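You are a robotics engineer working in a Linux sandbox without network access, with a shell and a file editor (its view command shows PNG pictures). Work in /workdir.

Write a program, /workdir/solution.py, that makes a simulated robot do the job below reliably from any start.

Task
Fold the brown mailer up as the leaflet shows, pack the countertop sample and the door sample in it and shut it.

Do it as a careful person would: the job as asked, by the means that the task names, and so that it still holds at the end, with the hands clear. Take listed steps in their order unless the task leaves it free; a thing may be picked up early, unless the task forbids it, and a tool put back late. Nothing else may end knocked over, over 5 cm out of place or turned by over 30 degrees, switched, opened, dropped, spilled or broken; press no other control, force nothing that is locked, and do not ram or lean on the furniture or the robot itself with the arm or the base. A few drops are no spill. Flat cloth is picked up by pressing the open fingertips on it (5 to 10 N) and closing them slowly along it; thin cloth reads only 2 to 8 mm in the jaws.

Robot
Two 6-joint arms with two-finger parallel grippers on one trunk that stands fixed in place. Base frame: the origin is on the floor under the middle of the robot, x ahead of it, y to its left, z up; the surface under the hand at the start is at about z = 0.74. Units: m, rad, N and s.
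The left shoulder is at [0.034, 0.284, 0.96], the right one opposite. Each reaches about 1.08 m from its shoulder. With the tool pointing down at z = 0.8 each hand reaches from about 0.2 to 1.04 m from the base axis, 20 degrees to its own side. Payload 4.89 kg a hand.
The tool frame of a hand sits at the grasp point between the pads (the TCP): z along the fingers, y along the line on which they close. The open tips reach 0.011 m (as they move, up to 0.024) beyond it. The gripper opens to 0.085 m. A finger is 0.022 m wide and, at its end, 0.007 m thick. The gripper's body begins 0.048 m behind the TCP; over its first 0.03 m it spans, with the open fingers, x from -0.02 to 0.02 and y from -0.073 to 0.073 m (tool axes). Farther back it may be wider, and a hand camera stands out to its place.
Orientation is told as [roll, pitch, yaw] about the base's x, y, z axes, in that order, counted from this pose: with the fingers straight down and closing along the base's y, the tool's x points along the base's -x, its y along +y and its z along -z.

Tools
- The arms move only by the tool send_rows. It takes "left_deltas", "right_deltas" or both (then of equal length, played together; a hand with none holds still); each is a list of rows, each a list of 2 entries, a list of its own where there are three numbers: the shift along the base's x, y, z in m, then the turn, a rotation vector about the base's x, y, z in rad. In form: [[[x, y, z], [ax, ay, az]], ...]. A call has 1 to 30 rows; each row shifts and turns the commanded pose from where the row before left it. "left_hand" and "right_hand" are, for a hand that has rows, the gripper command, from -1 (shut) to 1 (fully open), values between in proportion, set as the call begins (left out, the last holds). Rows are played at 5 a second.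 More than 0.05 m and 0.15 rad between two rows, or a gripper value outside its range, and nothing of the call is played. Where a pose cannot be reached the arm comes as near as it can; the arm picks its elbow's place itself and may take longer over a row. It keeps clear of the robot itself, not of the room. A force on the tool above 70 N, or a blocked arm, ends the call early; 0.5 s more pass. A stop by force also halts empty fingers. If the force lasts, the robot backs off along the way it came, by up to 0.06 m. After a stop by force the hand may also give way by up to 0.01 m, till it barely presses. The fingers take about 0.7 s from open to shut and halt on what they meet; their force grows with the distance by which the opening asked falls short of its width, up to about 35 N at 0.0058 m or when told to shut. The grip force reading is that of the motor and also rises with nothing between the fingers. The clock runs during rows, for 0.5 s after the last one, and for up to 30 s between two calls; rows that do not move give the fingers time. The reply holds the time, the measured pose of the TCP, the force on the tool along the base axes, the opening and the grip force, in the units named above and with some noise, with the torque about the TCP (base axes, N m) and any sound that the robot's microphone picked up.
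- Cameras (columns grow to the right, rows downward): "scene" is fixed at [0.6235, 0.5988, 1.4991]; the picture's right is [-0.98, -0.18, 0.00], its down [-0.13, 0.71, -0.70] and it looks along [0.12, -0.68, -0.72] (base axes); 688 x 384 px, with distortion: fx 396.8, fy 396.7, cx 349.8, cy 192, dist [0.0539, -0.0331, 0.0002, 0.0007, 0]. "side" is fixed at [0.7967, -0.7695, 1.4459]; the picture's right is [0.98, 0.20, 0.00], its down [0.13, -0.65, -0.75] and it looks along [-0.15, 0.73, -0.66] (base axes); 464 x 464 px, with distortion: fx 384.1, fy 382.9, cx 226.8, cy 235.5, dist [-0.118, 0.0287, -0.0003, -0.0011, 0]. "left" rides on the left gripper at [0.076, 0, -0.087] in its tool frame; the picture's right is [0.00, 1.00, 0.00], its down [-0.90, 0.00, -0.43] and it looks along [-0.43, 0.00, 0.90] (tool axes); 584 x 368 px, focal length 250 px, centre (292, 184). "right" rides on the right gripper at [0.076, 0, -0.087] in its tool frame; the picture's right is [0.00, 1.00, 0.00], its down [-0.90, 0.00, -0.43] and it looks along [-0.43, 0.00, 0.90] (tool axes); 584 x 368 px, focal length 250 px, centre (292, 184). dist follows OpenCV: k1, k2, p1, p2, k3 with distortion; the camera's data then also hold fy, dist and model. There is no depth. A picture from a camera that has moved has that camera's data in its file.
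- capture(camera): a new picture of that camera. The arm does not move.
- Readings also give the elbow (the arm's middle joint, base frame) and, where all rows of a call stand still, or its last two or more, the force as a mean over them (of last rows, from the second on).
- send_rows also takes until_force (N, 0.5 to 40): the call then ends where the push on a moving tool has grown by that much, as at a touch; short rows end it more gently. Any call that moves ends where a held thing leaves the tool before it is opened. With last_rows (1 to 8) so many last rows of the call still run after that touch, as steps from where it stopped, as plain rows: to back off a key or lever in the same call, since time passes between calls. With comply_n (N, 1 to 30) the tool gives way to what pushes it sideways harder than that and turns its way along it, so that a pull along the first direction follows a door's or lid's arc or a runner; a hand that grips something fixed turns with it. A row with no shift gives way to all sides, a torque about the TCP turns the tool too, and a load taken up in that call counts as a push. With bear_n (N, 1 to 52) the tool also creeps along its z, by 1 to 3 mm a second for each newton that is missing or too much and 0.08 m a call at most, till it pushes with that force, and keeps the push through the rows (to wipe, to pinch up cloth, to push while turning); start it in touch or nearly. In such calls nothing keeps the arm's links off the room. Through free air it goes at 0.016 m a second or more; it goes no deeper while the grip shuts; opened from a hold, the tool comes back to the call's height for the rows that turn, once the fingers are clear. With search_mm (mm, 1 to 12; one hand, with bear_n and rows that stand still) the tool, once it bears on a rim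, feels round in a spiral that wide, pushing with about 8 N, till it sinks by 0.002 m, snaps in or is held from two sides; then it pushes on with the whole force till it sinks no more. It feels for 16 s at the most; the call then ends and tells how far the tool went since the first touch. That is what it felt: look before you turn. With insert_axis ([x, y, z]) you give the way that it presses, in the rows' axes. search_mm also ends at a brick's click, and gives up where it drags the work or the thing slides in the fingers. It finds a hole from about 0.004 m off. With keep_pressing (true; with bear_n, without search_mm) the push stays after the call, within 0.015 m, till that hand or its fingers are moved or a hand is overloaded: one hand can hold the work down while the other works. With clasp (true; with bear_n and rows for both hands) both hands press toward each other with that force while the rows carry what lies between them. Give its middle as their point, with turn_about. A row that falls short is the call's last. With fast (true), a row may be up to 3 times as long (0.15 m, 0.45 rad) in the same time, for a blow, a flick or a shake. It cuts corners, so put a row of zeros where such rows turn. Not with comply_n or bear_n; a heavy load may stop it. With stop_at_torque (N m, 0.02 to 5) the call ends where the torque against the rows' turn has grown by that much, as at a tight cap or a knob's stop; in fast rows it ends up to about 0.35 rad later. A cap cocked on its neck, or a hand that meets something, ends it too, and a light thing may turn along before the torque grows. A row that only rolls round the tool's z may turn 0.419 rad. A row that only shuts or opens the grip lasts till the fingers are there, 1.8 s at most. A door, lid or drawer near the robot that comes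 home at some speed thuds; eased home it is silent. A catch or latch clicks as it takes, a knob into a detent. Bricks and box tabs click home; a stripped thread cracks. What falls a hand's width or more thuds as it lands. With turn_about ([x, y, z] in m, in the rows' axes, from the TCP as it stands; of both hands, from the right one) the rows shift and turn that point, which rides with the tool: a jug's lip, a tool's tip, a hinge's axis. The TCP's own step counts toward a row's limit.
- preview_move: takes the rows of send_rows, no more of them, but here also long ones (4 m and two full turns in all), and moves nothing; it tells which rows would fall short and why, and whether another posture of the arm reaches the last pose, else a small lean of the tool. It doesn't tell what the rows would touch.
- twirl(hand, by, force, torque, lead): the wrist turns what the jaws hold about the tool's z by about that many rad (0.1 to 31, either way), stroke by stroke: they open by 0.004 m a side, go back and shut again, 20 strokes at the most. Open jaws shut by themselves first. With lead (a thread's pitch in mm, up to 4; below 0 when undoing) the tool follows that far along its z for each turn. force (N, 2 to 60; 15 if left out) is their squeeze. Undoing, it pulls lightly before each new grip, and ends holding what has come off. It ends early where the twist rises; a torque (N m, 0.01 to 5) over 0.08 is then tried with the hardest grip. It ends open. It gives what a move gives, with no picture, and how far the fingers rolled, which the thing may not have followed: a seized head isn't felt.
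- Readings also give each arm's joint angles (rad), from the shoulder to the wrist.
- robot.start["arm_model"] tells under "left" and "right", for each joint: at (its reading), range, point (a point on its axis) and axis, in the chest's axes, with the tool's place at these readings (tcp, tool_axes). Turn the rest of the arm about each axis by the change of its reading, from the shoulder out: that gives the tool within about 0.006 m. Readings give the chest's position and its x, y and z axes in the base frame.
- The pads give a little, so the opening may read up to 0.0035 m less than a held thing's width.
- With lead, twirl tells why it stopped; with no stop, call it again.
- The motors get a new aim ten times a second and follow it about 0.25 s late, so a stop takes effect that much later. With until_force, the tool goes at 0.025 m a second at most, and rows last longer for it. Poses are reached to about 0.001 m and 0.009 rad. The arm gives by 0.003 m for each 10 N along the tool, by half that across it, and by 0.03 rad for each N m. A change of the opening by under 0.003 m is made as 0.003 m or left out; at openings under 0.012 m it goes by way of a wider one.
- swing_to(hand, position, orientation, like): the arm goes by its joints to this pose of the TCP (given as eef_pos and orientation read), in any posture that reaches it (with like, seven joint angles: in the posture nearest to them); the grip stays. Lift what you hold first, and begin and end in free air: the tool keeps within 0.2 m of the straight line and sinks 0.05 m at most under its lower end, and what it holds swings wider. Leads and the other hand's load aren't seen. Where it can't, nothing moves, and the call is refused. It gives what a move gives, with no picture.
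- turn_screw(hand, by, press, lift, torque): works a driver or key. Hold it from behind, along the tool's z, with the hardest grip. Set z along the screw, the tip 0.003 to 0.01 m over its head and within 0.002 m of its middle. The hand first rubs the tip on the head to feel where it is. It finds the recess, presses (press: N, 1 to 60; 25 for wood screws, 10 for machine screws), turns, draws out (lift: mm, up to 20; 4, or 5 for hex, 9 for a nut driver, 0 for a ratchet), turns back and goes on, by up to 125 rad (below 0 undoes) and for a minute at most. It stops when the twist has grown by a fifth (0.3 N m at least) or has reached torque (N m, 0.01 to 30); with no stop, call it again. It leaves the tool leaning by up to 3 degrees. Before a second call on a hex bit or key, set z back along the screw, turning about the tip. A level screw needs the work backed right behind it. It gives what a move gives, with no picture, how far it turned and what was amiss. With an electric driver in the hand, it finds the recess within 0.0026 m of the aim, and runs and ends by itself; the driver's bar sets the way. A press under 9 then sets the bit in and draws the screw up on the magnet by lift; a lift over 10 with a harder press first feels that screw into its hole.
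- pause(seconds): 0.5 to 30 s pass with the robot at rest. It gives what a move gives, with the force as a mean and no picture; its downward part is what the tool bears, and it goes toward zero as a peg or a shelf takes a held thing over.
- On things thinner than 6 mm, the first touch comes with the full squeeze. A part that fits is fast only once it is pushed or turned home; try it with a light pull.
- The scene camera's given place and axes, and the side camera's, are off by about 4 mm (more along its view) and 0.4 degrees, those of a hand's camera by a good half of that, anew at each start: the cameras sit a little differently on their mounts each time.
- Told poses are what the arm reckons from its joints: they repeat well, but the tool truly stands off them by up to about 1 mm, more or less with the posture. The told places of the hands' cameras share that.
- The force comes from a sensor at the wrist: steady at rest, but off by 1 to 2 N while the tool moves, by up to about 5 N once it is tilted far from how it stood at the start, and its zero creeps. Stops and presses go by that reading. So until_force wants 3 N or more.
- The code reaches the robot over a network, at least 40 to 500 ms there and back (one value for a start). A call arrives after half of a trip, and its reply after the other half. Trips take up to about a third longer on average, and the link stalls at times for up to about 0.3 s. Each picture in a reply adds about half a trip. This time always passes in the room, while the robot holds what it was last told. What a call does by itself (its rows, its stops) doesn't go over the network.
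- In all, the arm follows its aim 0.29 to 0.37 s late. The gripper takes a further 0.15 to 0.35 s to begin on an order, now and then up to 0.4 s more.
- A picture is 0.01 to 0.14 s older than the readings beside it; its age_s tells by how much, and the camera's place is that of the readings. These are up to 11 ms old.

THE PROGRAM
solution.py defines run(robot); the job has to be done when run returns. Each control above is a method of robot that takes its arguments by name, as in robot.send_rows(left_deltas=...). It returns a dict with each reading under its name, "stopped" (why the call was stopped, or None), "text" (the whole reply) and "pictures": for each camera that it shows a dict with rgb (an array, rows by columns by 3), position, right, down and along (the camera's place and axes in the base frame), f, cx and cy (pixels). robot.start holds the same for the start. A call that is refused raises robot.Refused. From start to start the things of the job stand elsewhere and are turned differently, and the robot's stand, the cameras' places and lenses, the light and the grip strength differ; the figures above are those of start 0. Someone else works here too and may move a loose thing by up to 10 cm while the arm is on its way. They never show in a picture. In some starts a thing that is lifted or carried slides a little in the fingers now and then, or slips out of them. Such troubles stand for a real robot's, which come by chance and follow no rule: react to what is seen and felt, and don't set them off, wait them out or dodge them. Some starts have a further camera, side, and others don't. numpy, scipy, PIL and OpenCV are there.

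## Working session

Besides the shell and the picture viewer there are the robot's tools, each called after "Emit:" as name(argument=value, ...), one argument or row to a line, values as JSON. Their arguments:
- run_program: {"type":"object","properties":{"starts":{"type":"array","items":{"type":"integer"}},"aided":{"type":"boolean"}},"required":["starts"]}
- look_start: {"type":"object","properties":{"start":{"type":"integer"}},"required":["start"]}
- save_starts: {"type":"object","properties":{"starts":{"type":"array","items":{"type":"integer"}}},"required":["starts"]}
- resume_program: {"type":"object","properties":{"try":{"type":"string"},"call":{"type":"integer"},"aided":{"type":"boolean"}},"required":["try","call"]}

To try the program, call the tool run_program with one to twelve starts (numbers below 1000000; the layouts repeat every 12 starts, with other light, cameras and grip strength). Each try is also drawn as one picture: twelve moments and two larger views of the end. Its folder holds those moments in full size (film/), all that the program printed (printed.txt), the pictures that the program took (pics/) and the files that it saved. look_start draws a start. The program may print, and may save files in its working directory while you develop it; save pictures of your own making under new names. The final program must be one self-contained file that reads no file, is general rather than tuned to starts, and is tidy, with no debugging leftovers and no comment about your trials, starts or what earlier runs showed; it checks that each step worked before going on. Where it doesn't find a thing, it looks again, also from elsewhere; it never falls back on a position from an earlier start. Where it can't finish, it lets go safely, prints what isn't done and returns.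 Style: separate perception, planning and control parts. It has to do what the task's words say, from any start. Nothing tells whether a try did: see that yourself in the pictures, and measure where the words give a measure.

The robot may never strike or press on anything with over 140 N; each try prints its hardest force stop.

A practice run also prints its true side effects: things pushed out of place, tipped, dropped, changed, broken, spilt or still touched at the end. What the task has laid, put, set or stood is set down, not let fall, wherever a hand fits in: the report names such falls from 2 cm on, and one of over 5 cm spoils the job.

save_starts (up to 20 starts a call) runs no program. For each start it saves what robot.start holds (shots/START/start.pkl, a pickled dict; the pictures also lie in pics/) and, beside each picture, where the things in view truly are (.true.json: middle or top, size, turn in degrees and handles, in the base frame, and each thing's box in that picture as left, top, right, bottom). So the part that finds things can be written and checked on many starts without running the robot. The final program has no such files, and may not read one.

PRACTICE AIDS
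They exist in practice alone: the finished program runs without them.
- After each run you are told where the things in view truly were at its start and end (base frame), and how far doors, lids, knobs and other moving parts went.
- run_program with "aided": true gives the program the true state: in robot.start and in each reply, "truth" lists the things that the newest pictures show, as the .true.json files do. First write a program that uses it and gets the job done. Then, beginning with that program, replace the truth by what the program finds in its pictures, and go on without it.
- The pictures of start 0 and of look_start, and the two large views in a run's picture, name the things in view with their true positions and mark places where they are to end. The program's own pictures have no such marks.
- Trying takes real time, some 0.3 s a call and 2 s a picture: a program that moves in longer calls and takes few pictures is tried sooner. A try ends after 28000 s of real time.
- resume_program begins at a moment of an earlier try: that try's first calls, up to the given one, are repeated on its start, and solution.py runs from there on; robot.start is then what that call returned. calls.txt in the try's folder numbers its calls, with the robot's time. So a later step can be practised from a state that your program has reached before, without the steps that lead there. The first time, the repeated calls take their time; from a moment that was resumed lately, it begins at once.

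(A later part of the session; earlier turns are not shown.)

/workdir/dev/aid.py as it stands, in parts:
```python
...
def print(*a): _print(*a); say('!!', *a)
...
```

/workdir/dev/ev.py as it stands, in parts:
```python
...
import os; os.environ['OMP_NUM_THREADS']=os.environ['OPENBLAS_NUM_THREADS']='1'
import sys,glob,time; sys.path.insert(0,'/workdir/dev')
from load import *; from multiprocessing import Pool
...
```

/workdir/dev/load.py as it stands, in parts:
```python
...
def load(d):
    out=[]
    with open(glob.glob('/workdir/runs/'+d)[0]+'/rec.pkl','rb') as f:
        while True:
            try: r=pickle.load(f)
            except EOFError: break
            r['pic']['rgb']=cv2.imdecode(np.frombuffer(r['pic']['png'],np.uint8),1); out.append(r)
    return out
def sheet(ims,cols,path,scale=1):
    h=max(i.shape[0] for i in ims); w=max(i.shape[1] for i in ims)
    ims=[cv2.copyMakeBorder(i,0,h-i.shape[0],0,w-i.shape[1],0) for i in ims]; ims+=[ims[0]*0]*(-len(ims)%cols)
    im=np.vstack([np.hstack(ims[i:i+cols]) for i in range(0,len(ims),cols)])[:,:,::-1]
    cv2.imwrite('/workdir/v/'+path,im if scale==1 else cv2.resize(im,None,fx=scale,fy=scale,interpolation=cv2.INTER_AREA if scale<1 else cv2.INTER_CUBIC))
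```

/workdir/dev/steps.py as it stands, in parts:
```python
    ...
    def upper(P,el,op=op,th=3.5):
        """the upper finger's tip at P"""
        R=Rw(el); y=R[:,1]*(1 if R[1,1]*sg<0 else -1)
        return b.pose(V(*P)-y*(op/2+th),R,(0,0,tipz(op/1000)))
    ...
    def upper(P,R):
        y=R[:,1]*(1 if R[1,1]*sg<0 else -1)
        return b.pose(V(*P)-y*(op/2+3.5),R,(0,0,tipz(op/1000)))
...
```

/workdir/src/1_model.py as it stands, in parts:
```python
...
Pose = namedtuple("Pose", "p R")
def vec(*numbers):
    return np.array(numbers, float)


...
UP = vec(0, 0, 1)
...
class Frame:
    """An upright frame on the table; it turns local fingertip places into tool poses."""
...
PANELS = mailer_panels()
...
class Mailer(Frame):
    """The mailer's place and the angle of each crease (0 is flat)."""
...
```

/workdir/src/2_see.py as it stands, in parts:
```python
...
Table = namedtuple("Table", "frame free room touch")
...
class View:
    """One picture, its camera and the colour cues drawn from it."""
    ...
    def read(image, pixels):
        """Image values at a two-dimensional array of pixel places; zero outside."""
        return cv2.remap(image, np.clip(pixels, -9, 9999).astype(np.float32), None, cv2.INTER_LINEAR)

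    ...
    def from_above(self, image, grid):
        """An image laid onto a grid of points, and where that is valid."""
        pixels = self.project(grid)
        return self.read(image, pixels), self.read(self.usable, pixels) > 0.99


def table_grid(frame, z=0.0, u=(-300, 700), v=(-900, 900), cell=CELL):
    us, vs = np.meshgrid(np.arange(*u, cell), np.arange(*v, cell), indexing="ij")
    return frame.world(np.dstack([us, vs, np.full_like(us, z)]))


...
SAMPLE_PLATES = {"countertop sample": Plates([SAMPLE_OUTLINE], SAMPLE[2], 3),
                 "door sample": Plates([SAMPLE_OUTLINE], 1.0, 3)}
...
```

```bash
cd /workdir; awk '/^== 5/,/^== 6/' runs/041_start56/log.txt | cut -c1-230 | head -60; awk '/^== 5/,/^== 6/' runs/041_start48/log.txt | cut -c1-230 | head -60
```

```text
== 5 roll the left side from call 162
163 344s stand_aside: l [30 258 290] F[1 0 1] o85 |
164 347s slide_box: r [-97 0 105] F[-1 0 0] o36 |
165 349s slide_box: r [-80 0 53] F[-1 0 0] o36 |
166 351s pinch_card: r [-79 0 53] F[-1 1 0] o3 | brown@[542 -14 741 -87 0]
167 354s slide_box: r [-59 3 55] F[-1 1 0] o3 | Fw=90 brown@[545 -14 742 -89 0]
168 358s straighten_back: l [162 116 116] F[2 1 0] o0 |
169 360s straighten_back: l [113 118 140] F[2 1 0] o0 | Bw=80
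170 362s straighten_back: l [89 119 144] F[3 1 0] o0 | Bw=91
171 364s straighten_back: l [56 248 193] F[1 0 0] o0 | Bw=84
172 366s slide_box: r [-59 2 55] F[-1 1 0] o24 | Fw=87
173 368s slide_box: r [-59 2 145] F[-1 1 -1] o24 |
174 372s look: l [-64 124 254] F[1 -1 1] o85 r [-66 -123 254] F[-1 1 0] o85 |
   LOOK 0.3s [546.  -13.2] 0.6 Fw=86 Bw=86 LBe=91 LFe=89 RBe=90 RFe=89
   err [1.  0.8] -0.4 
177 376s pin_base: l [-15 205 133] F[0 1 1] o0 r [-24 -70 165] F[-1 0 -1] o34 |
178 378s pin_base: r [-4 -33 65] F[-1 1 -1] o34 |
179 379s pin_base: r [1 -34 29] F[-1 0 -1] o34 |
180 382s pin_base: r [1 -33 27] F[-8 -5 36] o36 |
181 383s pin_base: r [1 -33 27] F[-1 -1 35] o35 |
182 386s roll_side: l [-59 276 80] F[0 1 1] o45 |
183 388s roll_side: l [-59 276 -40] F[0 1 1] o45 |
184 390s roll_side: l [-58 240 -40] F[1 1 1] o45 |
185 393s roll_side: l [-4 133 93] F[1 3 1] o45 | Low=83 Lwt=6 Liw=5
186 397s roll_side: l [-4 96 88] F[-2 6 12] o46 | Low=90 Lwt=56 Liw=8
187 398s unpin_base: r [-1 -35 36] F[0 1 -1] o34 | Lwt=62 STOP stopped in row 4 (right hand): the held thing left the tool;
188 400s unpin_base: r [1 -35 52] F[0 1 0] o34 |
189 402s unpin_base: r [-24 -144 172] F[0 0 0] o34 |
190 405s roll_side: l [-3 82 55] F[0 -1 3] o46 | Lwt=91 Liw=42 brown@[545 -16 741 -89 0]
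191 407s roll_side: l [-1 79 47] F[0 0 2] o46 | Lwt=94 Liw=47
192 409s roll_side: l [0 82 31] F[1 1 3] o36 | Lwt=98 Liw=57 brown@[546 -14 741 -89 0]
193 411s roll_side: l [0 88 31] F[-1 -1 4] o26 | Lwt=87 Liw=78
194 414s roll_side: l [-1 94 31] F[0 0 1] o9 | Lwt=71 Liw=109
195 417s roll_side: l [-1 93 31] F[-4 3 27] o9 |
196 419s roll_side: l [-1 93 31] F[0 0 0] o28 | Lwt=75 Liw=104
197 421s roll_side: l [-2 93 109] F[0 1 1] o28 |
198 423s seat_tabs: l [6 92 119] F[0 1 0] o0 |
199 424s seat_tabs: l [6 92 96] F[0 1 1] o0 |
200 427s seat_tabs: l [6 91 91] F[-5 2 24] o0 | Bw=88 Lwt=94 Liw=87 heard: click, click
201 430s seat_tabs: l [5 92 116] F[0 0 0] o0 |
202 432s look: l [-64 125 255] F[0 1 0] o85 r [-65 -123 255] F[-1 0 0] o85 |
   LOOK 2.0s [547.5 -13.1] 0.7 Fw=87 Bw=90 LBe=92 LFe=97 Low=90 Lwt=91 Liw=90 RBe=89 RFe=88
   err [1.6 1.9] -0.3 LFe=97(90)
== 6 roll the right side from call 204
== 5 roll the left side from call 162
163 309s stand_aside: l [30 261 290] F[0 0 0] o85 |
164 313s slide_box: r [-101 1 104] F[1 0 1] o36 |
165 315s slide_box: r [-82 1 52] F[1 0 0] o36 |
166 317s pinch_card: r [-82 1 52] F[1 0 1] o3 | brown@[540 -18 742 -88 0]
167 319s slide_box: r [-60 4 56] F[0 1 1] o3 | Fw=90 brown@[542 -16 742 -90 0]
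168 324s straighten_back: l [162 118 116] F[0 0 0] o0 | Bw=71
169 326s straighten_back: l [112 120 140] F[0 0 0] o0 | Bw=81
170 327s straighten_back: l [89 120 143] F[0 0 1] o0 | Bw=91
171 329s straighten_back: l [55 250 192] F[-1 0 0] o0 | Bw=84
172 331s slide_box: r [-60 5 56] F[1 0 0] o24 | Fw=86
173 332s slide_box: r [-60 5 147] F[1 0 0] o24 |
174 336s look: l [-65 125 254] F[-1 -1 0] o85 r [-66 -122 255] F[1 1 2] o85 |
   LOOK 0.3s [542.3 -16.5] 0.2 Fw=86 Bw=82 lid=3 LBe=85 LFe=89 RBe=87 RFe=85
   err [ 0.3 -0.5] 0.2 
177 339s pin_base: l [-15 205 133] F[0 0 0] o0 r [-24 -70 165] F[1 0 1] o35 |
178 341s pin_base: r [-4 -34 65] F[1 0 1] o35 |
179 342s pin_base: r [1 -33 29] F[0 0 1] o35 |
180 345s pin_base: r [1 -33 27] F[-5 -1 35] o36 |
181 346s pin_base: r [1 -33 27] F[-1 -2 34] o36 |
182 348s pin_base: r [1 -33 27] F[0 0 34] o36 |
183 350s roll_side: l [-58 277 81] F[-1 0 -1] o46 |
184 351s roll_side: l [-58 277 -39] F[-1 0 -1] o46 |
185 353s roll_side: l [-57 241 -40] F[-1 0 -1] o46 |
186 356s roll_side: l [-3 134 93] F[-1 1 -1] o45 | Low=83 Lwt=5 Liw=5
187 359s roll_side: l [-3 97 88] F[-1 5 10] o47 | LBe=91 Low=90 Lwt=55 Liw=9
188 361s unpin_base: r [-1 -34 36] F[1 0 0] o34 | Lwt=62 STOP stopped in row 4 (right hand): the held thing left the tool;
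189 362s unpin_base: r [1 -34 52] F[1 0 1] o34 |
190 364s unpin_base: r [-24 -144 172] F[0 0 0] o34 |
191 367s roll_side: l [-3 83 55] F[0 -1 2] o46 | Lwt=89 Liw=43 brown@[542 -18 741 -90 0]
192 368s roll_side: l [0 80 47] F[-1 0 2] o46 | Lwt=92 Liw=49
193 370s roll_side: l [-1 82 31] F[-1 1 3] o36 | Lwt=95 Liw=60
194 372s roll_side: l [0 88 31] F[-1 -1 3] o26 | Bw=86 Lwt=90 Liw=74 brown@[543 -16 741 -90 0]
195 375s roll_side: l [-1 94 32] F[0 0 0] o9 | Lwt=71 Liw=109 brown@[542 -19 742 -90 0]
196 378s roll_side: l [0 93 27] F[-7 4 27] o9 | Lwt=82 Liw=98 heard: click, click
197 380s roll_side: l [0 93 27] F[-1 0 0] o28 |
198 381s roll_side: l [-1 94 106] F[0 0 0] o28 |
199 383s seat_tabs: l [5 92 119] F[0 0 0] o0 |
200 384s seat_tabs: l [5 92 96] F[0 0 0] o0 |
201 387s seat_tabs: l [5 91 91] F[-5 1 24] o0 | Bw=88 Lwt=94 Liw=87
202 389s seat_tabs: l [5 92 116] F[0 0 0] o0 | Fw=88
203 391s look: l [-65 124 254] F[-1 0 0] o85 r [-65 -123 256] F[0 1 1] o85 |
   LOOK 2.0s [542.7 -19.3] 0.0 Fw=88 Bw=87 lid=3 LBe=98 LFe=98 Low=89 Lwt=94 Liw=85 RBe=87 RFe=84
   err [ 0.7 -0.3] 0.0 LBe=98(90) LFe=98(90)
== 6 roll the right side from call 205
```

```bash
cd /workdir; cat > dev/rolls.py <<'E'
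import glob,re,sys
for d in sorted(sum([glob.glob('/workdir/runs/'+p) for p in sys.argv[1:]],[])):
    try: L=open(d+'/log.txt').read().splitlines()
    except: continue
    st={};rows=[];cur=None
    for l in L:
        if l.startswith('== '):
            if cur: print(cur)
            cur=None
            m=re.match(r'== [56] roll the (\w)',l); side=m.group(1).upper() if m else None; k=0
        m=re.match(r'(\d+) \d+s (\w+): (.*)\|(.*)',l)
        if not m: continue
        if side and m.group(2)=='roll_side' and k==0:
            cur='%s %s c%s Fw%s Bw%s e%s/%s:'%(d.split('/')[-1].replace('start',''),side,m.group(1),st.get('Fw'),st.get('Bw'),st.get(side+'Fe'),st.get(side+'Be'))
        for a,b in re.findall(r'(\w+)=(-?\d+)',m.group(4)): st[a]=int(b)
        if side and m.group(2) in('roll_side','seat_tabs'):
            k+=1
            if k==5: cur+=' [o%s e%s/%s F%s]'%(st.get(side+'ow'),st.get(side+'Fe'),st.get(side+'Be'),re.search(r'F\[(.*?)\]',m.group(3)).group(1).split()[-1])
            if k in(6,8,10,11,12,16): cur+=' %s/%s'%(st.get(side+'wt'),st.get(side+'iw'))
            if 'click' in l: cur+='*'*l.count('click')
    if cur: print(cur)
E
python3 dev/rolls.py '03[789]*' '04*'
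```

```text
037_3 L c213 Fw85 Bw83 e91/86: [oNone e91/86 F4] None/None
038_1 L c242 Fw86 Bw82 e90/90: [o91 e96/93 F11] 76/55 76/78 70/110 75/106 75/106 80/99**
038_1 R c270 Fw86 Bw88 e86/89: [o90 e89/89 F8] 100/30 100/55 71/109 82/99** 82/99 82/99
038_3 L c185 Fw86 Bw83 e90/88: [o91 e96/94 F14] 88/44 95/60 70/110 77/103 77/100 85/94**
038_3 R c214 Fw88 Bw88 e88/87: [o90 e88/90 F11] 100/30 100/57 71/109 78/102 78/100 88/91**
038_6 L c191 Fw86 Bw85 e90/90: [o90 e90/90 F10] 95/38 97/57 71/109 73/107 76/103 92/88**
038_6 R c229 Fw88 Bw88 e86/88: [o90 e89/88 F3] 100/28 100/54 73/107 76/105 78/102 87/92**
040_28 L c179 Fw86 Bw82 e90/88: [o91 e97/93 F11] 83/48 91/64 70/110 82/98** 82/98 95/86
040_28 R c207 Fw88 Bw87 e87/87: [o90 e89/89 F3] 100/33 100/56 73/107 80/100** 80/100 94/86
040_29 L c182 Fw85 Bw82 e90/86: [o91 e97/94 F11] 78/55 81/76 70/110 74/107 74/107 92/88**
040_29 R c212 Fw88 Bw88 e88/86: [o90 e90/89 F4] 100/32 100/56 70/110 75/105 75/103 94/86**
040_31 L c181 Fw86 Bw84 e90/86: [o91 e94/92 F11] 86/46 94/62 71/110 76/105 76/102 95/86**
040_31 R c209 Fw86 Bw88 e88/86: [o90 e90/90 F9] 100/30 100/56 72/108 78/103 78/100 94/86**
040_34 L c202 Fw86 Bw83 e91/88: [o91 e93/92 F13] 80/54 91/64 70/110 81/99** 81/99 94/86
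040_34 R c231 Fw86 Bw87 e88/87: [o90 e90/89 F5] 100/31 100/56 73/100 73/107 73/107 78/102**
041_48 L c183 Fw86 Bw84 e90/88: [o90 e90/91 F10] 89/43 95/60 71/109 82/98** 82/98 94/87
041_48 R c213 Fw88 Bw88 e87/89: [o90 e89/89 F13] 100/31 100/56 73/107 76/104 76/101 94/86**
041_49 L c210 Fw86 Bw82 e90/87: [o90 e90/91 F7] 84/47 94/61 71/109 81/99** 81/99 95/86
041_49 R c238 Fw86 Bw86 e88/86: [o90 e90/90 F8] 100/29 100/55 71/109 80/100** 80/100 94/87
041_50 L c183 Fw86 Bw84 e91/87: [o91 e95/94 F12] 91/42 96/60 70/110 79/101 79/99** 90/90
041_50 R c212 Fw88 Bw87 e89/88: [o90 e89/90 F11] 100/31 100/57 73/107 81/99** 81/99 94/87
041_51 L c186 Fw85 Bw82 e90/87: [o91 e96/93 F10] 76/57 76/78 70/110 74/106 74/106 92/88**
041_51 R c216 Fw88 Bw88 e88/86: [o90 e88/89 F13] 100/32 100/56 71/110 81/99** 81/99 94/86
041_54 L c199 Fw87 Bw86 e91/88: [o90 e91/88 F10] 98/31 98/58 74/98 70/110 72/108 76/103**
041_54 R c229 Fw87 Bw88 e88/88: [o90 e90/88 F1] 100/31 100/57 71/109 78/102 80/99 94/86**
041_56 L c182 Fw87 Bw84 e91/91: [o90 e91/91 F12] 91/42 98/57 71/109 71/109 75/104 94/87**
041_56 R c211 Fw87 Bw88 e88/89: [o90 e88/89 F2] 100/32 100/56 73/107 81/99** 81/99 94/86
041_57 L c160 Fw86 Bw81 e90/87: [o91 e97/93 F13] 72/62 72/84 69/111 69/111 64/100 68/112
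041_59 L c205 Fw85 Bw81 e90/86: [o91 e96/93 F9] 73/62 73/82 69/111 69/111 69/111 69/111
```

```bash
cd /workdir; cat > dev/bw.py <<'E'
import glob,re,sys
for d in sorted(sum([glob.glob('/workdir/runs/'+p) for p in sys.argv[2:]],[])):
    try: L=open(d+'/log.txt').read().splitlines()
    except: continue
    out=[];last=None
    for l in L:
        if l.startswith('== 6'): break
        m=re.match(r'(\d+) \d+s (\w+): (.*)\|(.*)',l)
        if not m: continue
        for a,b in re.findall(r'(\w+)=(-?\d+)',m.group(4)):
            if a==sys.argv[1] and int(b)>60:
                out.append((m.group(2)[:5]+':' if m.group(2)!=last else '')+b); last=m.group(2)
    print(d.split('/')[-1].replace('start',''),' '.join(out))
E
python3 dev/bw.py Bw '038*' '04*'; python3 dev/bw.py Fw '041*'; grep -h "crease_wall" runs/041_start57/log.txt | cut -c1-170 | head -16
```

```text
038_1 raise:118 creas:134 146 152 136 84 fold_:74 66 strai:82 92 84 slide:82 seat_:88
038_2 raise:118 creas:135 146 154 137 86 fold_:77 70 strai:81 91 86
038_3 raise:118 creas:134 146 153 136 84 fold_:75 68 strai:81 91 85 slide:83 roll_:85 seat_:88
038_6 raise:118 creas:134 146 153 137 84 fold_:75 68 strai:81 91 85 seat_:88
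040_28 raise:118 creas:134 146 153 137 84 fold_:74 67 strai:69 81 91 82 roll_:85 87
040_29 raise:118 creas:135 146 152 136 83 fold_:73 68 strai:82 92 82 seat_:88
040_31 raise:118 creas:135 146 153 135 84 fold_:75 70 strai:81 91 84 seat_:88
040_34 raise:117 creas:134 146 153 134 85 fold_:75 68 strai:71 81 91 83 roll_:85 87
041_48 raise:118 creas:135 146 153 137 85 fold_:76 69 strai:71 81 91 84 roll_:86 seat_:88
041_49 raise:118 creas:135 146 153 134 84 fold_:75 69 strai:82 92 82 roll_:84 86
041_50 raise:117 creas:134 146 154 136 85 fold_:77 70 strai:81 91 84 roll_:87
041_51 raise:118 creas:135 146 152 136 83 fold_:74 67 strai:81 91 82 seat_:88
041_54 raise:117 creas:134 146 153 137 86 fold_:76 69 strai:81 91 86 seat_:88
041_56 raise:117 creas:135 146 153 136 86 fold_:77 69 strai:80 91 84 seat_:88
041_57 raise:118 creas:134 145 152 137 83 fold_:73 67 strai:69 80 89 81 roll_:83
041_59 raise:117 creas:135 146 153 138 84 fold_:74 67 strai:69 79 89 83 slide:81 roll_:83
041_48 raise:95 creas:134 146 152 130 85 fold_:73 69 slide:90 86 seat_:88
041_49 raise:94 creas:135 146 152 133 86 fold_:73 66 pinch:69 slide:90 86
041_50 raise:96 creas:132 145 151 129 85 fold_:74 69 slide:90 86 seat_:88
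041_51 raise:96 creas:133 145 151 130 84 fold_:72 66 slide:90 85 seat_:88
041_54 raise:96 creas:134 146 153 131 87 fold_:75 69 slide:90 87
041_56 raise:95 creas:134 146 152 130 86 fold_:74 71 slide:90 87
041_57 raise:96 creas:134 146 152 130 85 fold_:72 66 pinch:68 slide:90 86
041_59 raise:96 creas:134 146 152 131 85 fold_:73 66 slide:91 85
69 118s crease_wall: l [20 233 174] F[-1 1 2] o0 r [13 -195 106] F[0 0 0] o76 |
70 120s crease_wall: r [13 -196 20] F[0 0 0] o76 |
71 122s crease_wall: r [14 -195 15] F[-3 1 36] o84 |
72 124s crease_wall: r [14 -195 15] F[-3 0 35] o84 |
73 125s crease_wall: r [13 -195 15] F[-2 0 34] o84 |
74 129s crease_wall: l [123 51 38] F[-1 3 4] o0 | Bw=57
75 131s crease_wall: l [35 42 67] F[3 1 3] o0 | Bw=134
76 134s crease_wall: l [27 43 58] F[6 2 25] o0 | Bw=145 LBe=-17 RBe=-17
77 136s crease_wall: l [23 43 52] F[7 1 30] o0 | Bw=152 LBe=-37 RBe=-37
78 137s crease_wall: l [42 44 57] F[0 2 3] o0 | Bw=137 LBe=-17 RBe=-17
79 139s crease_wall: l [107 50 53] F[-1 3 4] o0 | Bw=83
80 142s crease_wall: l [21 234 173] F[0 1 2] o0 |
81 144s crease_wall: r [11 -195 26] F[0 0 0] o72 | STOP stopped in row 4 (right hand): the held thing left the tool;
82 145s crease_wall: r [13 -195 40] F[0 0 -1] o76 |
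83 146s crease_wall: r [-7 -195 151] F[0 0 -2] o76 |
87 155s crease_wall: l [11 194 107] F[0 0 1] o76 r [-134 -89 157] F[0 -1 -1] o0 |
```

```bash
cd /workdir; awk '/^== 8/,0' runs/041_start50/log.txt | cut -c1-200 | head -24; echo; awk '/^== 8/,0' runs/041_start54/log.txt | cut -c1-220 | tail -42; echo; awk '/^== 8/,/^== 9/' runs/041_start48/log.txt | cut -c1-200 | grep -E "HELD|!!|INSIDE|counter"; cat dev/load.py
```

```text
== 8 pack the samples from call 244
245 501s stand_aside: r [-90 -260 289] F[0 0 0] o85 |
246 506s pick: l [-22 525 136] F[1 1 1] o85 | white@[856 510 773 -88 0] teal@[769 510 773 -96 0]
248 509s pick: l [-30 214 170] F[2 1 1] o85 | white@[595 510 773 -92 0]
249 511s find_sample: l [-74 249 314] F[1 0 0] o85 r [-73 -250 314] F[0 0 0] o85 |
252 514s look: l [-65 125 255] F[1 0 0] o85 r [-65 -124 255] F[1 1 0] o85 |
   LOOK 0.2s [649.9  53.4] -0.0 Fw=91 Bw=90 LBe=90 LFe=90 Low=90 Lwt=90 Liw=91 RBe=90 RFe=90 Row=89 Rwt=90 Riw=91
   err [-1.1  1.4] -0.0 Riw=91(86)
255 517s stand_aside: r [-89 -260 291] F[0 0 0] o85 |
256 522s pick: l [-157 530 137] F[0 0 2] o85 |
258 526s pick: l [-30 215 170] F[1 1 1] o85 |
259 528s find_sample: l [-74 250 314] F[1 0 0] o85 r [-72 -250 314] F[0 0 1] o85 |
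262 531s look: l [-66 124 256] F[0 1 0] o85 r [-65 -124 255] F[1 1 0] o85 |
   LOOK 0.2s [649.9  53.5] -0.0 Fw=91 Bw=90 LBe=90 LFe=90 Low=91 Lwt=89 Liw=91 RBe=90 RFe=90 Row=89 Rwt=91 Riw=91
   err [-1.1  1.5] -0.0 Riw=91(86)
265 534s stand_aside: r [-89 -260 290] F[0 0 0] o85 |
266 540s pick: l [-156 54 136] F[0 1 0] o85 |
268 544s pick: l [-30 216 170] F[1 0 1] o85 |
269 546s find_sample: l [-73 251 314] F[1 0 0] o85 r [-73 -250 315] F[0 0 0] o85 |
272 549s look: l [-66 123 255] F[0 0 0] o85 r [-66 -124 255] F[1 1 0] o85 |
   LOOK 0.2s [650.   53.8] 0.0 Fw=91 Bw=90 LBe=90 LFe=90 Low=91 Lwt=89 Liw=91 RBe=90 RFe=90 Row=88 Rwt=90 Riw=91
   err [-1.   1.8] 0.0 Riw=91(86)
275 552s stand_aside: r [-90 -260 290] F[0 0 0] o85 |
276 558s pick: l [-157 54 137] F[0 1 0] o85 |

265 559s pick: r [-3 -293 99] F[1 0 -1] o85 |
266 561s grip_sample: r [-2 -293 55] F[2 0 -1] o63 |
267 563s grip_sample: r [-3 -292 30] F[1 -1 0] o63 |
268 566s grip_sample: r [-3 -293 30] F[0 -1 -1] o50 | countertop@[662 -312 750 0 0]
269 567s check_hold: r [-3 -293 30] F[0 -1 -1] o50 |
   HELD [10.1  0.  -3.3] 6.0 0.7 true [-0.1  0.5  0.1] 0
271 569s lift_sample: r [-3 -293 44] F[2 -1 -4] o50 | countertop@[661 -312 763 0 0]
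272 571s put_in: r [-29 -215 64] F[2 -2 -4] o50 | countertop@[638 -234 784 0 6]
273 572s check_hold: r [-29 -215 64] F[2 -2 -4] o50 |
   HELD [0.3 0.  0.3] 0.1 0.54 true [-11.7  -0.1   2.3] 6
275 576s put_in: r [-15 23 112] F[1 -1 -4] o50 | countertop@[652 3 832 0 6]
276 578s check_hold: r [-15 22 112] F[1 -1 -4] o50 |
   HELD [-12.   -0.    2.7] -3.3 0.69 true [-11.9   0.4   2.1] 6
278 580s put_in: r [-2 23 104] F[0 -1 -3] o50 | countertop@[665 4 823 0 3]
279 584s put_in: r [-1 23 35] F[1 -1 2] o50 | countertop@[665 3 754 0 2]
280 587s put_in: r [-1 23 35] F[1 -1 -1] o58 | countertop@[665 3 752 0 0]
281 588s put_in: r [-1 23 72] F[1 -1 -2] o58 |
282 590s put_in: r [-17 23 142] F[1 0 -2] o58 |
283 592s look: l [-66 123 254] F[1 0 0] o85 r [-64 -124 255] F[1 -1 -1] o85 |
   LOOK 0.2s [662.4 -19.8] -0.2 Fw=90 Bw=91 LBe=90 LFe=90 Low=89 Lwt=90 Liw=90 RBe=90 RFe=90 Row=90 Rwt=90 Riw=90
   err [ 0.4 -0.8] -0.2 
   INSIDE {'door': (array([ 150.6, -234.1]), 0), 'coun': (array([ 1.6, 22.9]), 0)}
286 595s stand_aside: l [-103 260 290] F[0 0 0] o85 |
287 598s push_aside: r [-5 -23 73] F[1 -1 -1] o0 |
288 599s push_aside: r [-5 -23 34] F[1 -1 0] o0 |
289 601s push_aside: r [-6 22 34] F[1 -2 0] o0 | countertop@[665 39 752 1 0]
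290 603s push_aside: r [-21 9 123] F[1 -1 -1] o0 |
291 606s look: l [-65 124 255] F[1 -1 -1] o85 r [-65 -125 255] F[1 -1 -2] o85 |
   LOOK 0.2s [662.6 -19.6] -0.3 Fw=90 Bw=91 LBe=90 LFe=90 Low=89 Lwt=90 Liw=89 RBe=90 RFe=90 Row=90 Rwt=90 Riw=90
   err [ 0.6 -0.6] -0.3 
   INSIDE {'door': (array([ 1.1, 58.8]), 1)}
!! pack the door sample: there is no room to grip the door sample
294 608s attempt: l [-66 123 255] F[1 -1 0] o85 |
295 610s attempt: r [-65 -125 255] F[1 -2 -2] o85 |
296 611s look: l [-66 123 255] F[1 0 -1] o85 r [-64 -125 255] F[1 -1 -2] o85 |
   LOOK 0.2s [662.6 -19.7] -0.3 Fw=90 Bw=91 LBe=90 LFe=90 Low=89 Lwt=90 Liw=89 RBe=90 RFe=90 Row=90 Rwt=90 Riw=90
   err [ 0.6 -0.7] -0.3 
   INSIDE {'door': (array([ 1.4, 58.8]), 1)}
299 614s run: l [-66 124 255] F[1 0 -1] o85 |
300 615s run: r [-64 -125 255] F[1 -1 -2] o85 |
!! Stopped: the countertop sample is not to be seen in the box.
!! Not done: pack the samples; shut the lid.

   HELD [ 0.4 -0.   0.9] 2.1 0.51 true [1.7 0.1 1. ] 0
265 500s lift_sample: r [0 -316 44] F[1 0 -3] o50 | countertop@[653 -339 764 -58 0]
266 503s put_in: r [-15 -215 62] F[0 -1 -2] o50 | countertop@[640 -233 782 0 0]
   HELD [11.5 -0.  -3. ] 5.9 0.39 true [ 0.6  0.3 -0. ] 0
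!! pack the countertop sample: the countertop sample does not sit well in the fingers
269 508s attempt: r [-1 -317 43] F[1 0 -2] o50 | countertop@[653 -339 763 -58 0]
270 509s attempt: r [-1 -317 30] F[1 1 -2] o50 | countertop@[653 -339 750 -58 0]
   INSIDE {'door': (array([ 130.6, -236.6]), 0)}
   HELD [0.5 0.  0.9] 2.3 0.51 true [1.5 0.6 0.7] 0
295 542s lift_sample: r [-1 -317 44] F[0 0 -2] o50 | countertop@[652 -339 764 -58 0]
296 545s put_in: r [-16 -215 63] F[1 0 -2] o50 | countertop@[639 -233 782 0 0]
   HELD [-0.6 -0.   1. ] 2.8 0.39 true [ 1.1 -0.1 -0. ] 0
!! pack the countertop sample: the countertop sample does not sit well in the fingers
299 550s attempt: r [0 -317 44] F[1 0 -2] o50 | countertop@[653 -339 763 -58 0]
300 552s attempt: r [0 -317 30] F[1 0 -2] o50 | countertop@[653 -339 750 -58 0]
   INSIDE {'door': (array([ 130.9, -236.6]), 0)}
   HELD [-0.8  0.   0.2] 2.1 0.55 true [-0.4 -0.   0.4] 0
355 632s lift_sample: r [0 -319 44] F[0 0 -2] o50 | countertop@[652 -340 763 -58 0]
356 635s put_in: r [-16 -215 62] F[0 0 -2] o50 | countertop@[637 -233 781 0 1]
   HELD [-2.3  0.   1.2] 2.7 0.41 true [-0.5  0.4  0.5] 1
359 640s put_in: r [-2 23 110] F[0 0 -2] o50 | countertop@[651 5 829 0 0]
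   HELD [-2.5  0.   1.4] 3.1 0.54 true [ 0.2  0.8 -0.1] 0
362 642s put_in: r [-2 23 105] F[0 0 -2] o50 | countertop@[651 5 824 0 0]
363 646s put_in: r [-1 23 33] F[0 0 -1] o50 | countertop@[652 5 753 0 0]
   INSIDE {'door': (array([ 130.6, -236.7]), 0), 'coun': (array([ 0.8, 22.6]), 0)}
373 660s push_aside: r [-5 22 35] F[0 -1 1] o0 | countertop@[651 42 752 0 0]
   INSIDE {'door': (array([ 130.7, -237.1]), 0), 'coun': (array([ 0.6, 58.4]), 0)}
   HELD [-3.7 -0.   3. ] 2.6 0.67 true [ 0.6  0.5 -0. ] 0
   HELD [-3.1 -0.   2.8] 2.2 0.61 true [ 0.9 -0.2  0.8] 0
   HELD [-11.6  -0.    5.2] 0.7 0.63 true [ 0.4  0.5 -0.1] 0
394 690s put_in: r [10 -23 99] F[-1 0 1] o50 | brown@[653 -18 741 -88 0] countertop@[653 41 752 2 0] door@[664 -40 819 -180 1]
   INSIDE {'door': (array([  8.2, -22.2]), -2), 'coun': (array([ 0.6, 58.7]), 1)}
import pickle, cv2, numpy as np, glob
def load(d):
    out=[]
    with open(glob.glob('/workdir/runs/'+d)[0]+'/rec.pkl','rb') as f:
        while True:
            try: r=pickle.load(f)
            except EOFError: break
            r['pic']['rgb']=cv2.imdecode(np.frombuffer(r['pic']['png'],np.uint8),1); out.append(r)
    return out
def sheet(ims,cols,path,scale=1):
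    h=max(i.shape[0] for i in ims); w=max(i.shape[1] for i in ims)
    ims=[cv2.copyMakeBorder(i,0,h-i.shape[0],0,w-i.shape[1],0) for i in ims]; ims+=[ims[0]*0]*(-len(ims)%cols)
    im=np.vstack([np.hstack(ims[i:i+cols]) for i in range(0,len(ims),cols)])[:,:,::-1]
    cv2.imwrite('/workdir/v/'+path,im if scale==1 else cv2.resize(im,None,fx=scale,fy=scale,interpolation=cv2.INTER_AREA if scale<1 else cv2.INTER_CUBIC))
```

```bash
cd /workdir; cat > dev/sh.py <<'E'
import sys; sys.path.insert(0,'/workdir/dev')
from load import *
ims=[]
for a in sys.argv[2:]:
    d,cs=a.split(':'); R=load(d)
    for c in cs.split(','):
        r=min(R,key=lambda r:abs(r['call']-int(c))); im=r['pic']['rgb'].copy(); cv2.putText(im,'%s %d %s'%(d,r['call'],r['tag']),(3,14),0,0.5,(255,0,0),1); ims.append(im)
sheet(ims,int(sys.argv[1]),'s.png')
E
grep -E "^   box" runs/041_start5[0146]/log.txt | cut -c1-330; python3 dev/sh.py 3 041_start50:247,250,251,267 041_start54:270,292,293 041_start48:267,393
```

```text
runs/041_start50/log.txt:   box [662.9 124.6 739.6] 9.839128910864794 edge [520.  124.6 739.6] 0.0 {'left': np.float64(0.39999999999997726), 'right': np.float64(-0.39999999999997726)} {'countertop sample': (array([ 578.5, -111.1]), -73), 'door sample': (array([ 654.7, -232. ]), -27)} span (np.float64(-432.0), np.float64(360.0))
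runs/041_start51/log.txt:   box [728.1  84.8 740. ] 49.82696738089333 edge [522.   84.8 740. ] 0.0 {'left': np.float64(-0.10000000000002274), 'right': np.float64(0.10000000000002274)} {'door sample': (array([ 710. , -305.1]), 4), 'countertop sample': (array([ 751.6, -198.4]), -36)} span (np.float64(-496.0), np.float64(300.0))
runs/041_start54/log.txt:   box [716.9  45.5 739.9] -13.759714027463637 edge [572.   45.5 739.9] 0.0 {'left': np.float64(0.1999999999999318), 'right': np.float64(-0.20000000000004547)} {'door sample': (array([ 923. , -246.3]), -43), 'countertop sample': (array([ 689.6, -272.1]), -70)} span (np.float64(-456.0), np.float64(336.0))
runs/041_start56/log.txt:   box [672.3  62.2 739.8] -5.8770665136779465 edge [522.   66.8 739.8] 0.5 {'left': np.float64(-0.09999999999990905), 'right': np.float64(0.10000000000002274)} {'door sample': (array([ 698.7, -273.9]), -50), 'countertop sample': (array([ 816.2, -159.4]), 26)} span (np.float64(-471.99999999999994), np.fl
```

View /workdir/v/s.png

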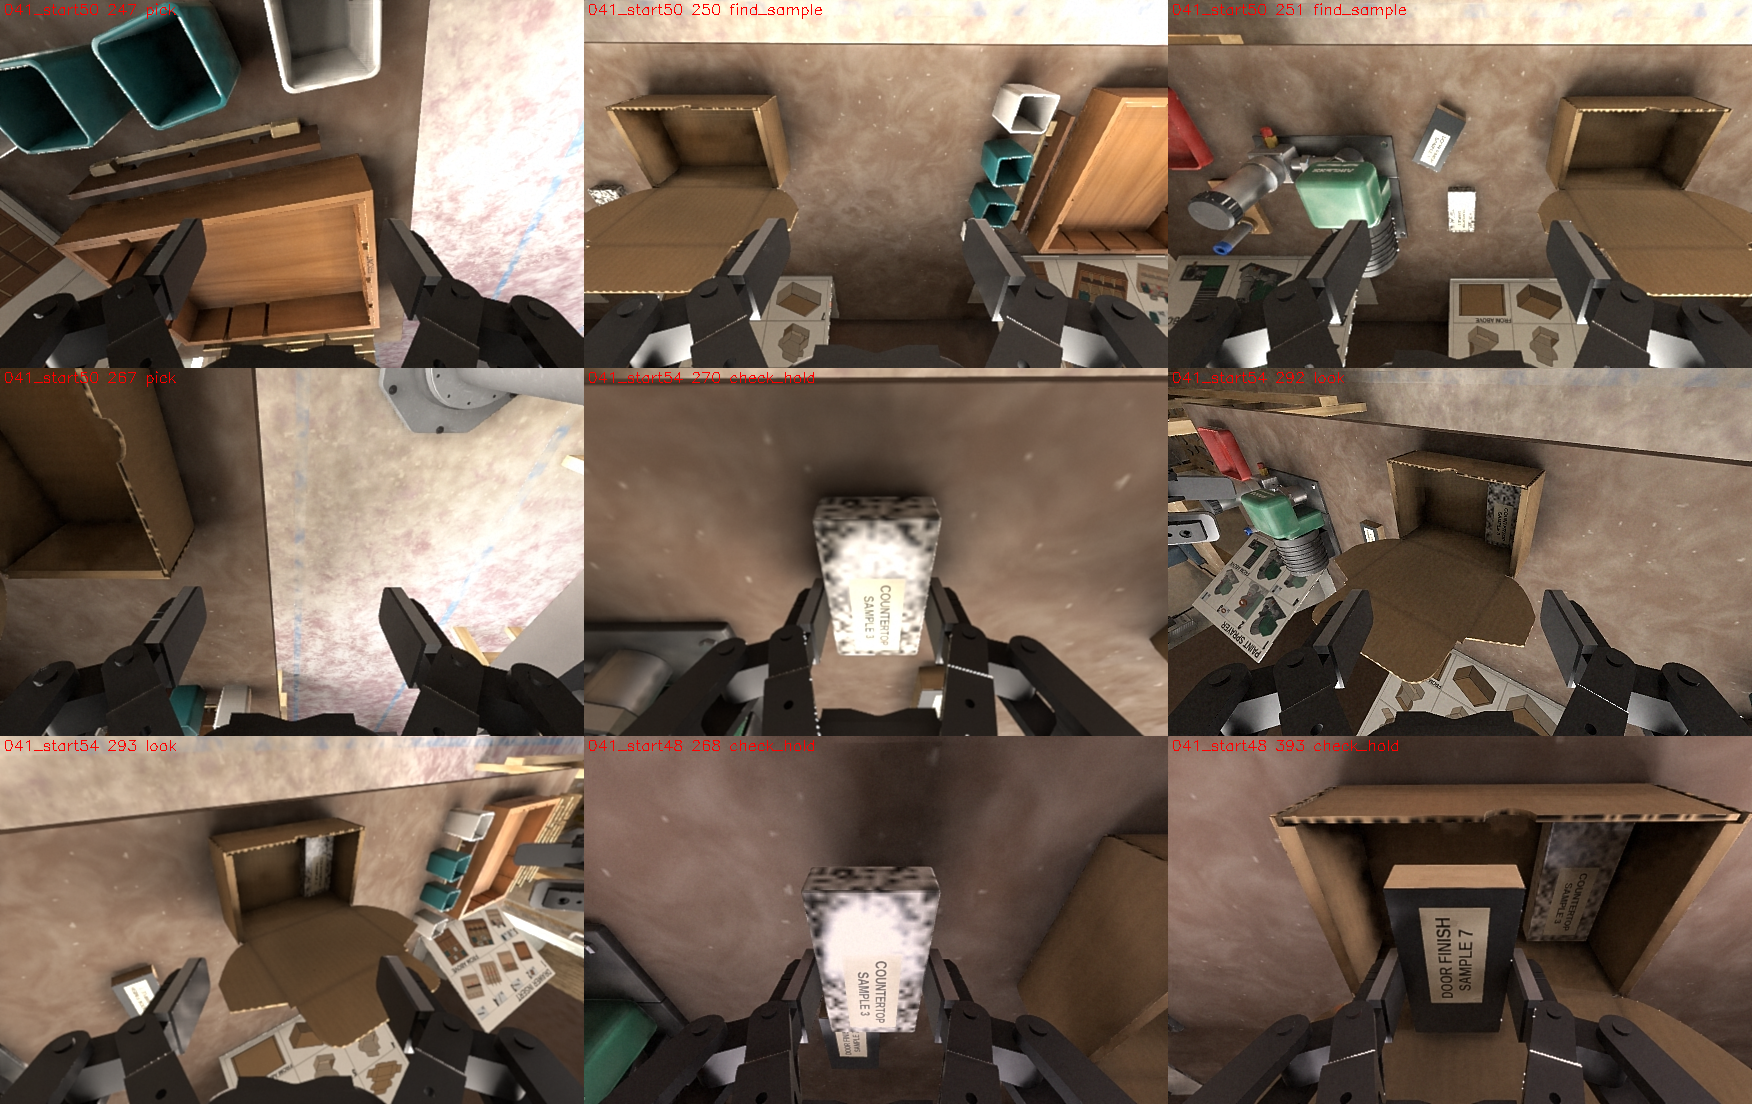

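```bash
cd /workdir; cat dev/ev.py; cat dev/t7.py | head -30; for d in runs/0{36,37,38,39,40,41}_*; do [ -f $d/rec.pkl ] && echo -n "$d:$(du -m $d/rec.pkl | cut -f1) "; done; python3 - <<'E'
import sys; sys.path.insert(0,'/workdir/dev')
from load import *
R=load('041_start50'); r=R[20]; print(r['truth']['countertop sample']); print([ (r['call'],r['tag']) for r in R][:24])
E
```

```text
"""Replay recorded looks: python3 dev/ev.py 039_start22 ... [-v]"""
import os; os.environ['OMP_NUM_THREADS']=os.environ['OPENBLAS_NUM_THREADS']='1'
import sys,glob,time; sys.path.insert(0,'/workdir/dev')
from load import *; from multiprocessing import Pool
exec(''.join(open(f).read() for f in sorted(glob.glob('/workdir/src/*.py')))); cv2.setNumThreads(1)
if os.path.exists('/tmp/ev_patch.py'): exec(open('/tmp/ev_patch.py').read())
np.set_printoptions(precision=1,suppress=True,linewidth=200)
SH={'left':'L','right':'R','front':'F','back':'B','inner':'i','outer':'o','wall':'w','top':'t','ear':'e','wing':'wg','tuck':''}
short=lambda n:''.join(SH.get(w,w) for w in n.split())
key=lambda n:'brown mailer'+('' if n=='base' else ' '+n.replace('wing','lid wing'))
def looks(d):
    R={r['call']:r for r in load(d)}; f=open(glob.glob('/workdir/runs/'+d)[0]+'/looks.pkl','rb'); out=[]
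    while True:
        try: l=pickle.load(f)
        except EOFError: return out
        rs=[R[l['call']-1],R[l['call']]]; T=rs[1]['truth']; m=T['brown mailer']
        true=Mailer((*vec(*m['centre'][:2])*1000,740),m['yaw']+90,{n:T[key(n)]['now'] for n in PANELS if 'now' in T.get(key(n),{})})
        out.append((l['call'],[View(r['pic'],r['mount'],Pose(*r['pose']),r['opening']) for r in rs],Mailer(*l['before']),l['expected'],true))
def one(d):
    o=[];E=[]
    for call,vs,before,exp,true in looks(d):
        if max(true.folds.values())<10: continue
        t0=time.time(); box,fit=read_mailer(vs,before,exp); e=true.local(box.origin)[:2]; ey=wrap(box.yaw-true.yaw)
        hid=lambda n:(n.endswith('ear') and true.folds[n.split()[0]+' outer wall']>60) or (n.endswith('wing') and true.folds['lid']>40) or (n=='tuck flap' and true.folds['lid']>80)
        bad={n:a-true.folds[n] for n,a in box.folds.items() if not hid(n) and (n in exp or abs(true.folds[n])>5)}; E+=[abs(x) for x in bad.values()]
        s=' '.join('%s=%.0f(%.0f)'%(short(n),box.folds[n],true.folds[n]) for n,x in bad.items() if abs(x)>(8 if 'inner' in n or 'top' in n else 4.5))
        if s or np.abs(e).max()>2.6 or abs(ey)>1.3 or share_supported(fit)<0.62 or '-v' in sys.argv: o.append('%s#%d %.1fs sh%.2f %s %.1f %s'%(d[:3]+'s'+d[9:],call,time.time()-t0,share_supported(fit),e,ey,s))
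    return o,E
if __name__=='__main__':
    ds=[os.path.basename(p) for a in sys.argv[1:] if a[0]!='-' for p in sorted(glob.glob('/workdir/runs/'+a))]
    res=Pool(os.cpu_count()).map(one,ds); L=sum((o for o,_ in res),[]); print('\n'.join(L[:45])); E=np.hstack([e for _,e in res]); print(len(L),'flagged;',len(E),'angles, p50/90/99',np.percentile(E,(50,90,99)))
import sys,os; sys.path.insert(0,'/workdir/dev')
import glob; from load import *
exec(''.join(open(f).read() for f in sorted(glob.glob('/workdir/src/*.py'))))
np.set_printoptions(precision=2,suppress=True,linewidth=200)
rows={}
for d in sorted(glob.glob('/workdir/runs/03[678]_*'))+sys.argv[1:]:
    if not os.path.exists(d+'/rec.pkl'): continue
    R=load(os.path.basename(d)); mounts={r.get('hand'):r.get('mount',np.zeros(6)) for r in R}
    for r in R:
        if r['pose'] is None or r['tag']=='check_hold' or 'now' not in r: continue
        v=View(r['pic'],mounts[r['hand']],Pose(*r['pose']),r['opening']); m=r['truth'].get('brown mailer')
        if r['truth'].get('brown mailer lid',{}).get('now',0)>20: continue
        for n in SAMPLE_PLATES:
            if n not in r['now']: continue
            t=r['truth'][n]; s=Frame(vec(*t['centre'])*1000-UP*9.5,t['yaw']); ins=s.origin[2]>742
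            top=table_grid(s,SAMPLE[2],(-70,71),(-45,46),2); u,w=np.abs(s.local(top))[...,:2].transpose(2,0,1)
            if ins:
                box=Mailer((*vec(*m['centre'][:2])*1000,740),m['yaw']+90)
                v2=v.through(box.world([(a*(HALF_U-2),b*(HALF_V-10),WALL) for a,b in((-1,-1),(1,-1),(1,1),(-1,1))]))
            else: v2=v
            laid,valid=v2.from_above(v.brightness,top); face=(u<47)&(w<22); margin=face&((u>36)|(w>17))
            if valid[face].mean()<0.6 or (not ins and r['truth'].get('brown mailer back wall',{}).get('now',0)>20 and r['tag']!='pick'): continue
            sm=cv2.medianBlur(laid.astype(np.float32),5); tex=np.abs(laid-sm)
            z=[(u<16)&(w<10),(u>25)&(u<46)&(w<22),(u>60)|(w>37)]
            g=lambda k,p: np.percentile(laid[k&valid],p) if (k&valid).any() else np.nan
            rows.setdefault((n,bool(ins)),[]).append([np.linalg.norm(v.camera().p-s.origin),g(z[0],75)-g(z[1],35),g(z[0],75)-g(z[2],50),g(face,92)-g(z[2],50),g(face,92)-g(face,50),g(face,92)-g(face,10),g(face,50)-g(face,10),np.median(tex[margin&valid])*10,g(margin,75)-g(margin,10)])
print('dist, label-ends, label-around, p92-around, p92-p50, p92-p10, p50-p10, tex*10, margin p75-p10')
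for k,a in rows.items():
    a=np.array(a); print(k,len(a))
    for p in(0,5,50,95,100): print('   ',p,np.nanpercentile(a,p,axis=0))
runs/036_start0:4 runs/036_start1:4 runs/036_start10:4 runs/036_start2:3 runs/036_start3:3 runs/036_start7:3 runs/037_start1:18 runs/037_start2:5 runs/037_start3:14 runs/037_start6:17 runs/038_start1:22 runs/038_start2:10 runs/038_start3:16 runs/038_start6:20 runs/039_start16:24 runs/039_start17:18 runs/039_start19:19 runs/039_start22:20 runs/040_start28:19 runs/040_start29:25 runs/040_start31:18 runs/040_start34:25 runs/041_start48:31 runs/041_start49:21 runs/041_start50:46 runs/041_start51:47 runs/041_start54:17 runs/041_start56:41 runs/041_start57:10 runs/041_start59:14 {'name': 'countertop sample', 'centre': [0.802, -0.196, 0.749], 'size': [0.1, 0.05, 0.019], 'yaw': 0.0, 'tilt': 0, 'foot_top_z': [0.74, 0.759]}
[(2, 'find_blank'), (3, 'find_blank'), (10, 'survey_once'), (11, 'survey_once'), (13, 'survey_once'), (14, 'survey_once'), (16, 'survey_once'), (17, 'survey_once'), (20, 'pick'), (26, 'check_hold'), (30, 'check_hold'), (36, 'look'), (37, 'look'), (46, 'look'), (47, 'look'), (56, 'look'), (57, 'look'), (72, 'look'), (73, 'look'), (88, 'look'), (89, 'look'), (107, 'look'), (108, 'look'), (125, 'look')]
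```

```bash
cd /workdir; cat > dev/sd.py <<'E'
"""sample data: groups of views with the true samples"""
import os; os.environ['OMP_NUM_THREADS']=os.environ['OPENBLAS_NUM_THREADS']='1'
import sys,glob,time; sys.path.insert(0,'/workdir/dev')
from load import *; from multiprocessing import Pool
exec(''.join(open(f).read() for f in sorted(glob.glob('/workdir/src/*.py')))); cv2.setNumThreads(1)
np.set_printoptions(precision=2,suppress=True,linewidth=200)
key=lambda n:'brown mailer'+('' if n=='base' else ' '+n.replace('wing','lid wing'))
def runs(*pats): return [os.path.basename(p) for a in pats for p in sorted(glob.glob('/workdir/runs/'+a)) if os.path.exists(p+'/rec.pkl')]
def true_box(T):
    m=T.get('brown mailer')
    return m and Mailer((*vec(*m['centre'][:2])*1000,740),m['yaw']+90,{n:T[key(n)]['now'] for n in PANELS if 'now' in T.get(key(n),{})})
def true_samples(T): return {n:Frame(vec(*T[n]['centre'])*1000-UP*9.5,T[n]['yaw']) for n in SAMPLE_PLATES if n in T}
def groups(d):
    R=[r for r in load(d) if r['pose'] is not None]; mounts={r['hand']:r['mount'] for r in R}; out=[]
    for r in R:
        r['view']=View(r['pic'],mounts[r['hand']],Pose(*r['pose']),r['opening'])
        tag='survey' if r['tag'] in('find_blank','survey_once','survey') else r['tag']
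        if out and out[-1][0]==tag and (tag=='survey' or (r['call']==out[-1][1][-1]['call']+1 and len(out[-1][1])<2)): out[-1][1].append(r)
        else: out.append((tag,[r]))
    return out
def state(d,stage=None):
    f=open('/workdir/runs/'+d+'/state.pkl','rb'); s=pickle.load(f)
    return Table(Frame(*s['frame']),s['free'],s['room'].astype(float),s['touch'])
E
cat > dev/t8.py <<'E'
exec(open('/workdir/dev/sd.py').read())
import random; random.seed(1)
P={n:[] for n in SAMPLE_PLATES}
for d in runs('039*','04*'):
    for tag,rs in groups(d):
        for r in rs:
            b=true_box(r['truth'])
            if tag=='check_hold' or not b or b.folds['lid']>10 or b.folds['tuck flap']>10: continue
            for n,s in true_samples(r['truth']).items():
                ins=s.origin[2]>742
                if n not in r['now'] or (tag=='look' and not ins and b.folds['back wall']>10): continue
                g=table_grid(s,19,(-70,70),(-45,45),1); im,ok=r['view'].from_above(r['view'].rgb,g)
                if ok[20:120,20:70].mean()>0.7: P[n].append((tag if not ins else 'in',(im*ok[...,None]).astype(np.uint8)))
ims=[]
for n in P:
    for tag in('pick','survey','in','find_sample'):
        L=[i for t,i in P[n] if t==tag]; print(n,tag,len(L)); L=random.sample(L,min(len(L),18)); ims+=L+[L[0]*0]*(18-len(L))
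sheet(ims,18,'s.png')
E
python3 dev/t8.py
```

```text
countertop sample pick 25
countertop sample survey 74
countertop sample in 70
countertop sample find_sample 116
door sample pick 37
door sample survey 74
door sample in 28
door sample find_sample 72
```

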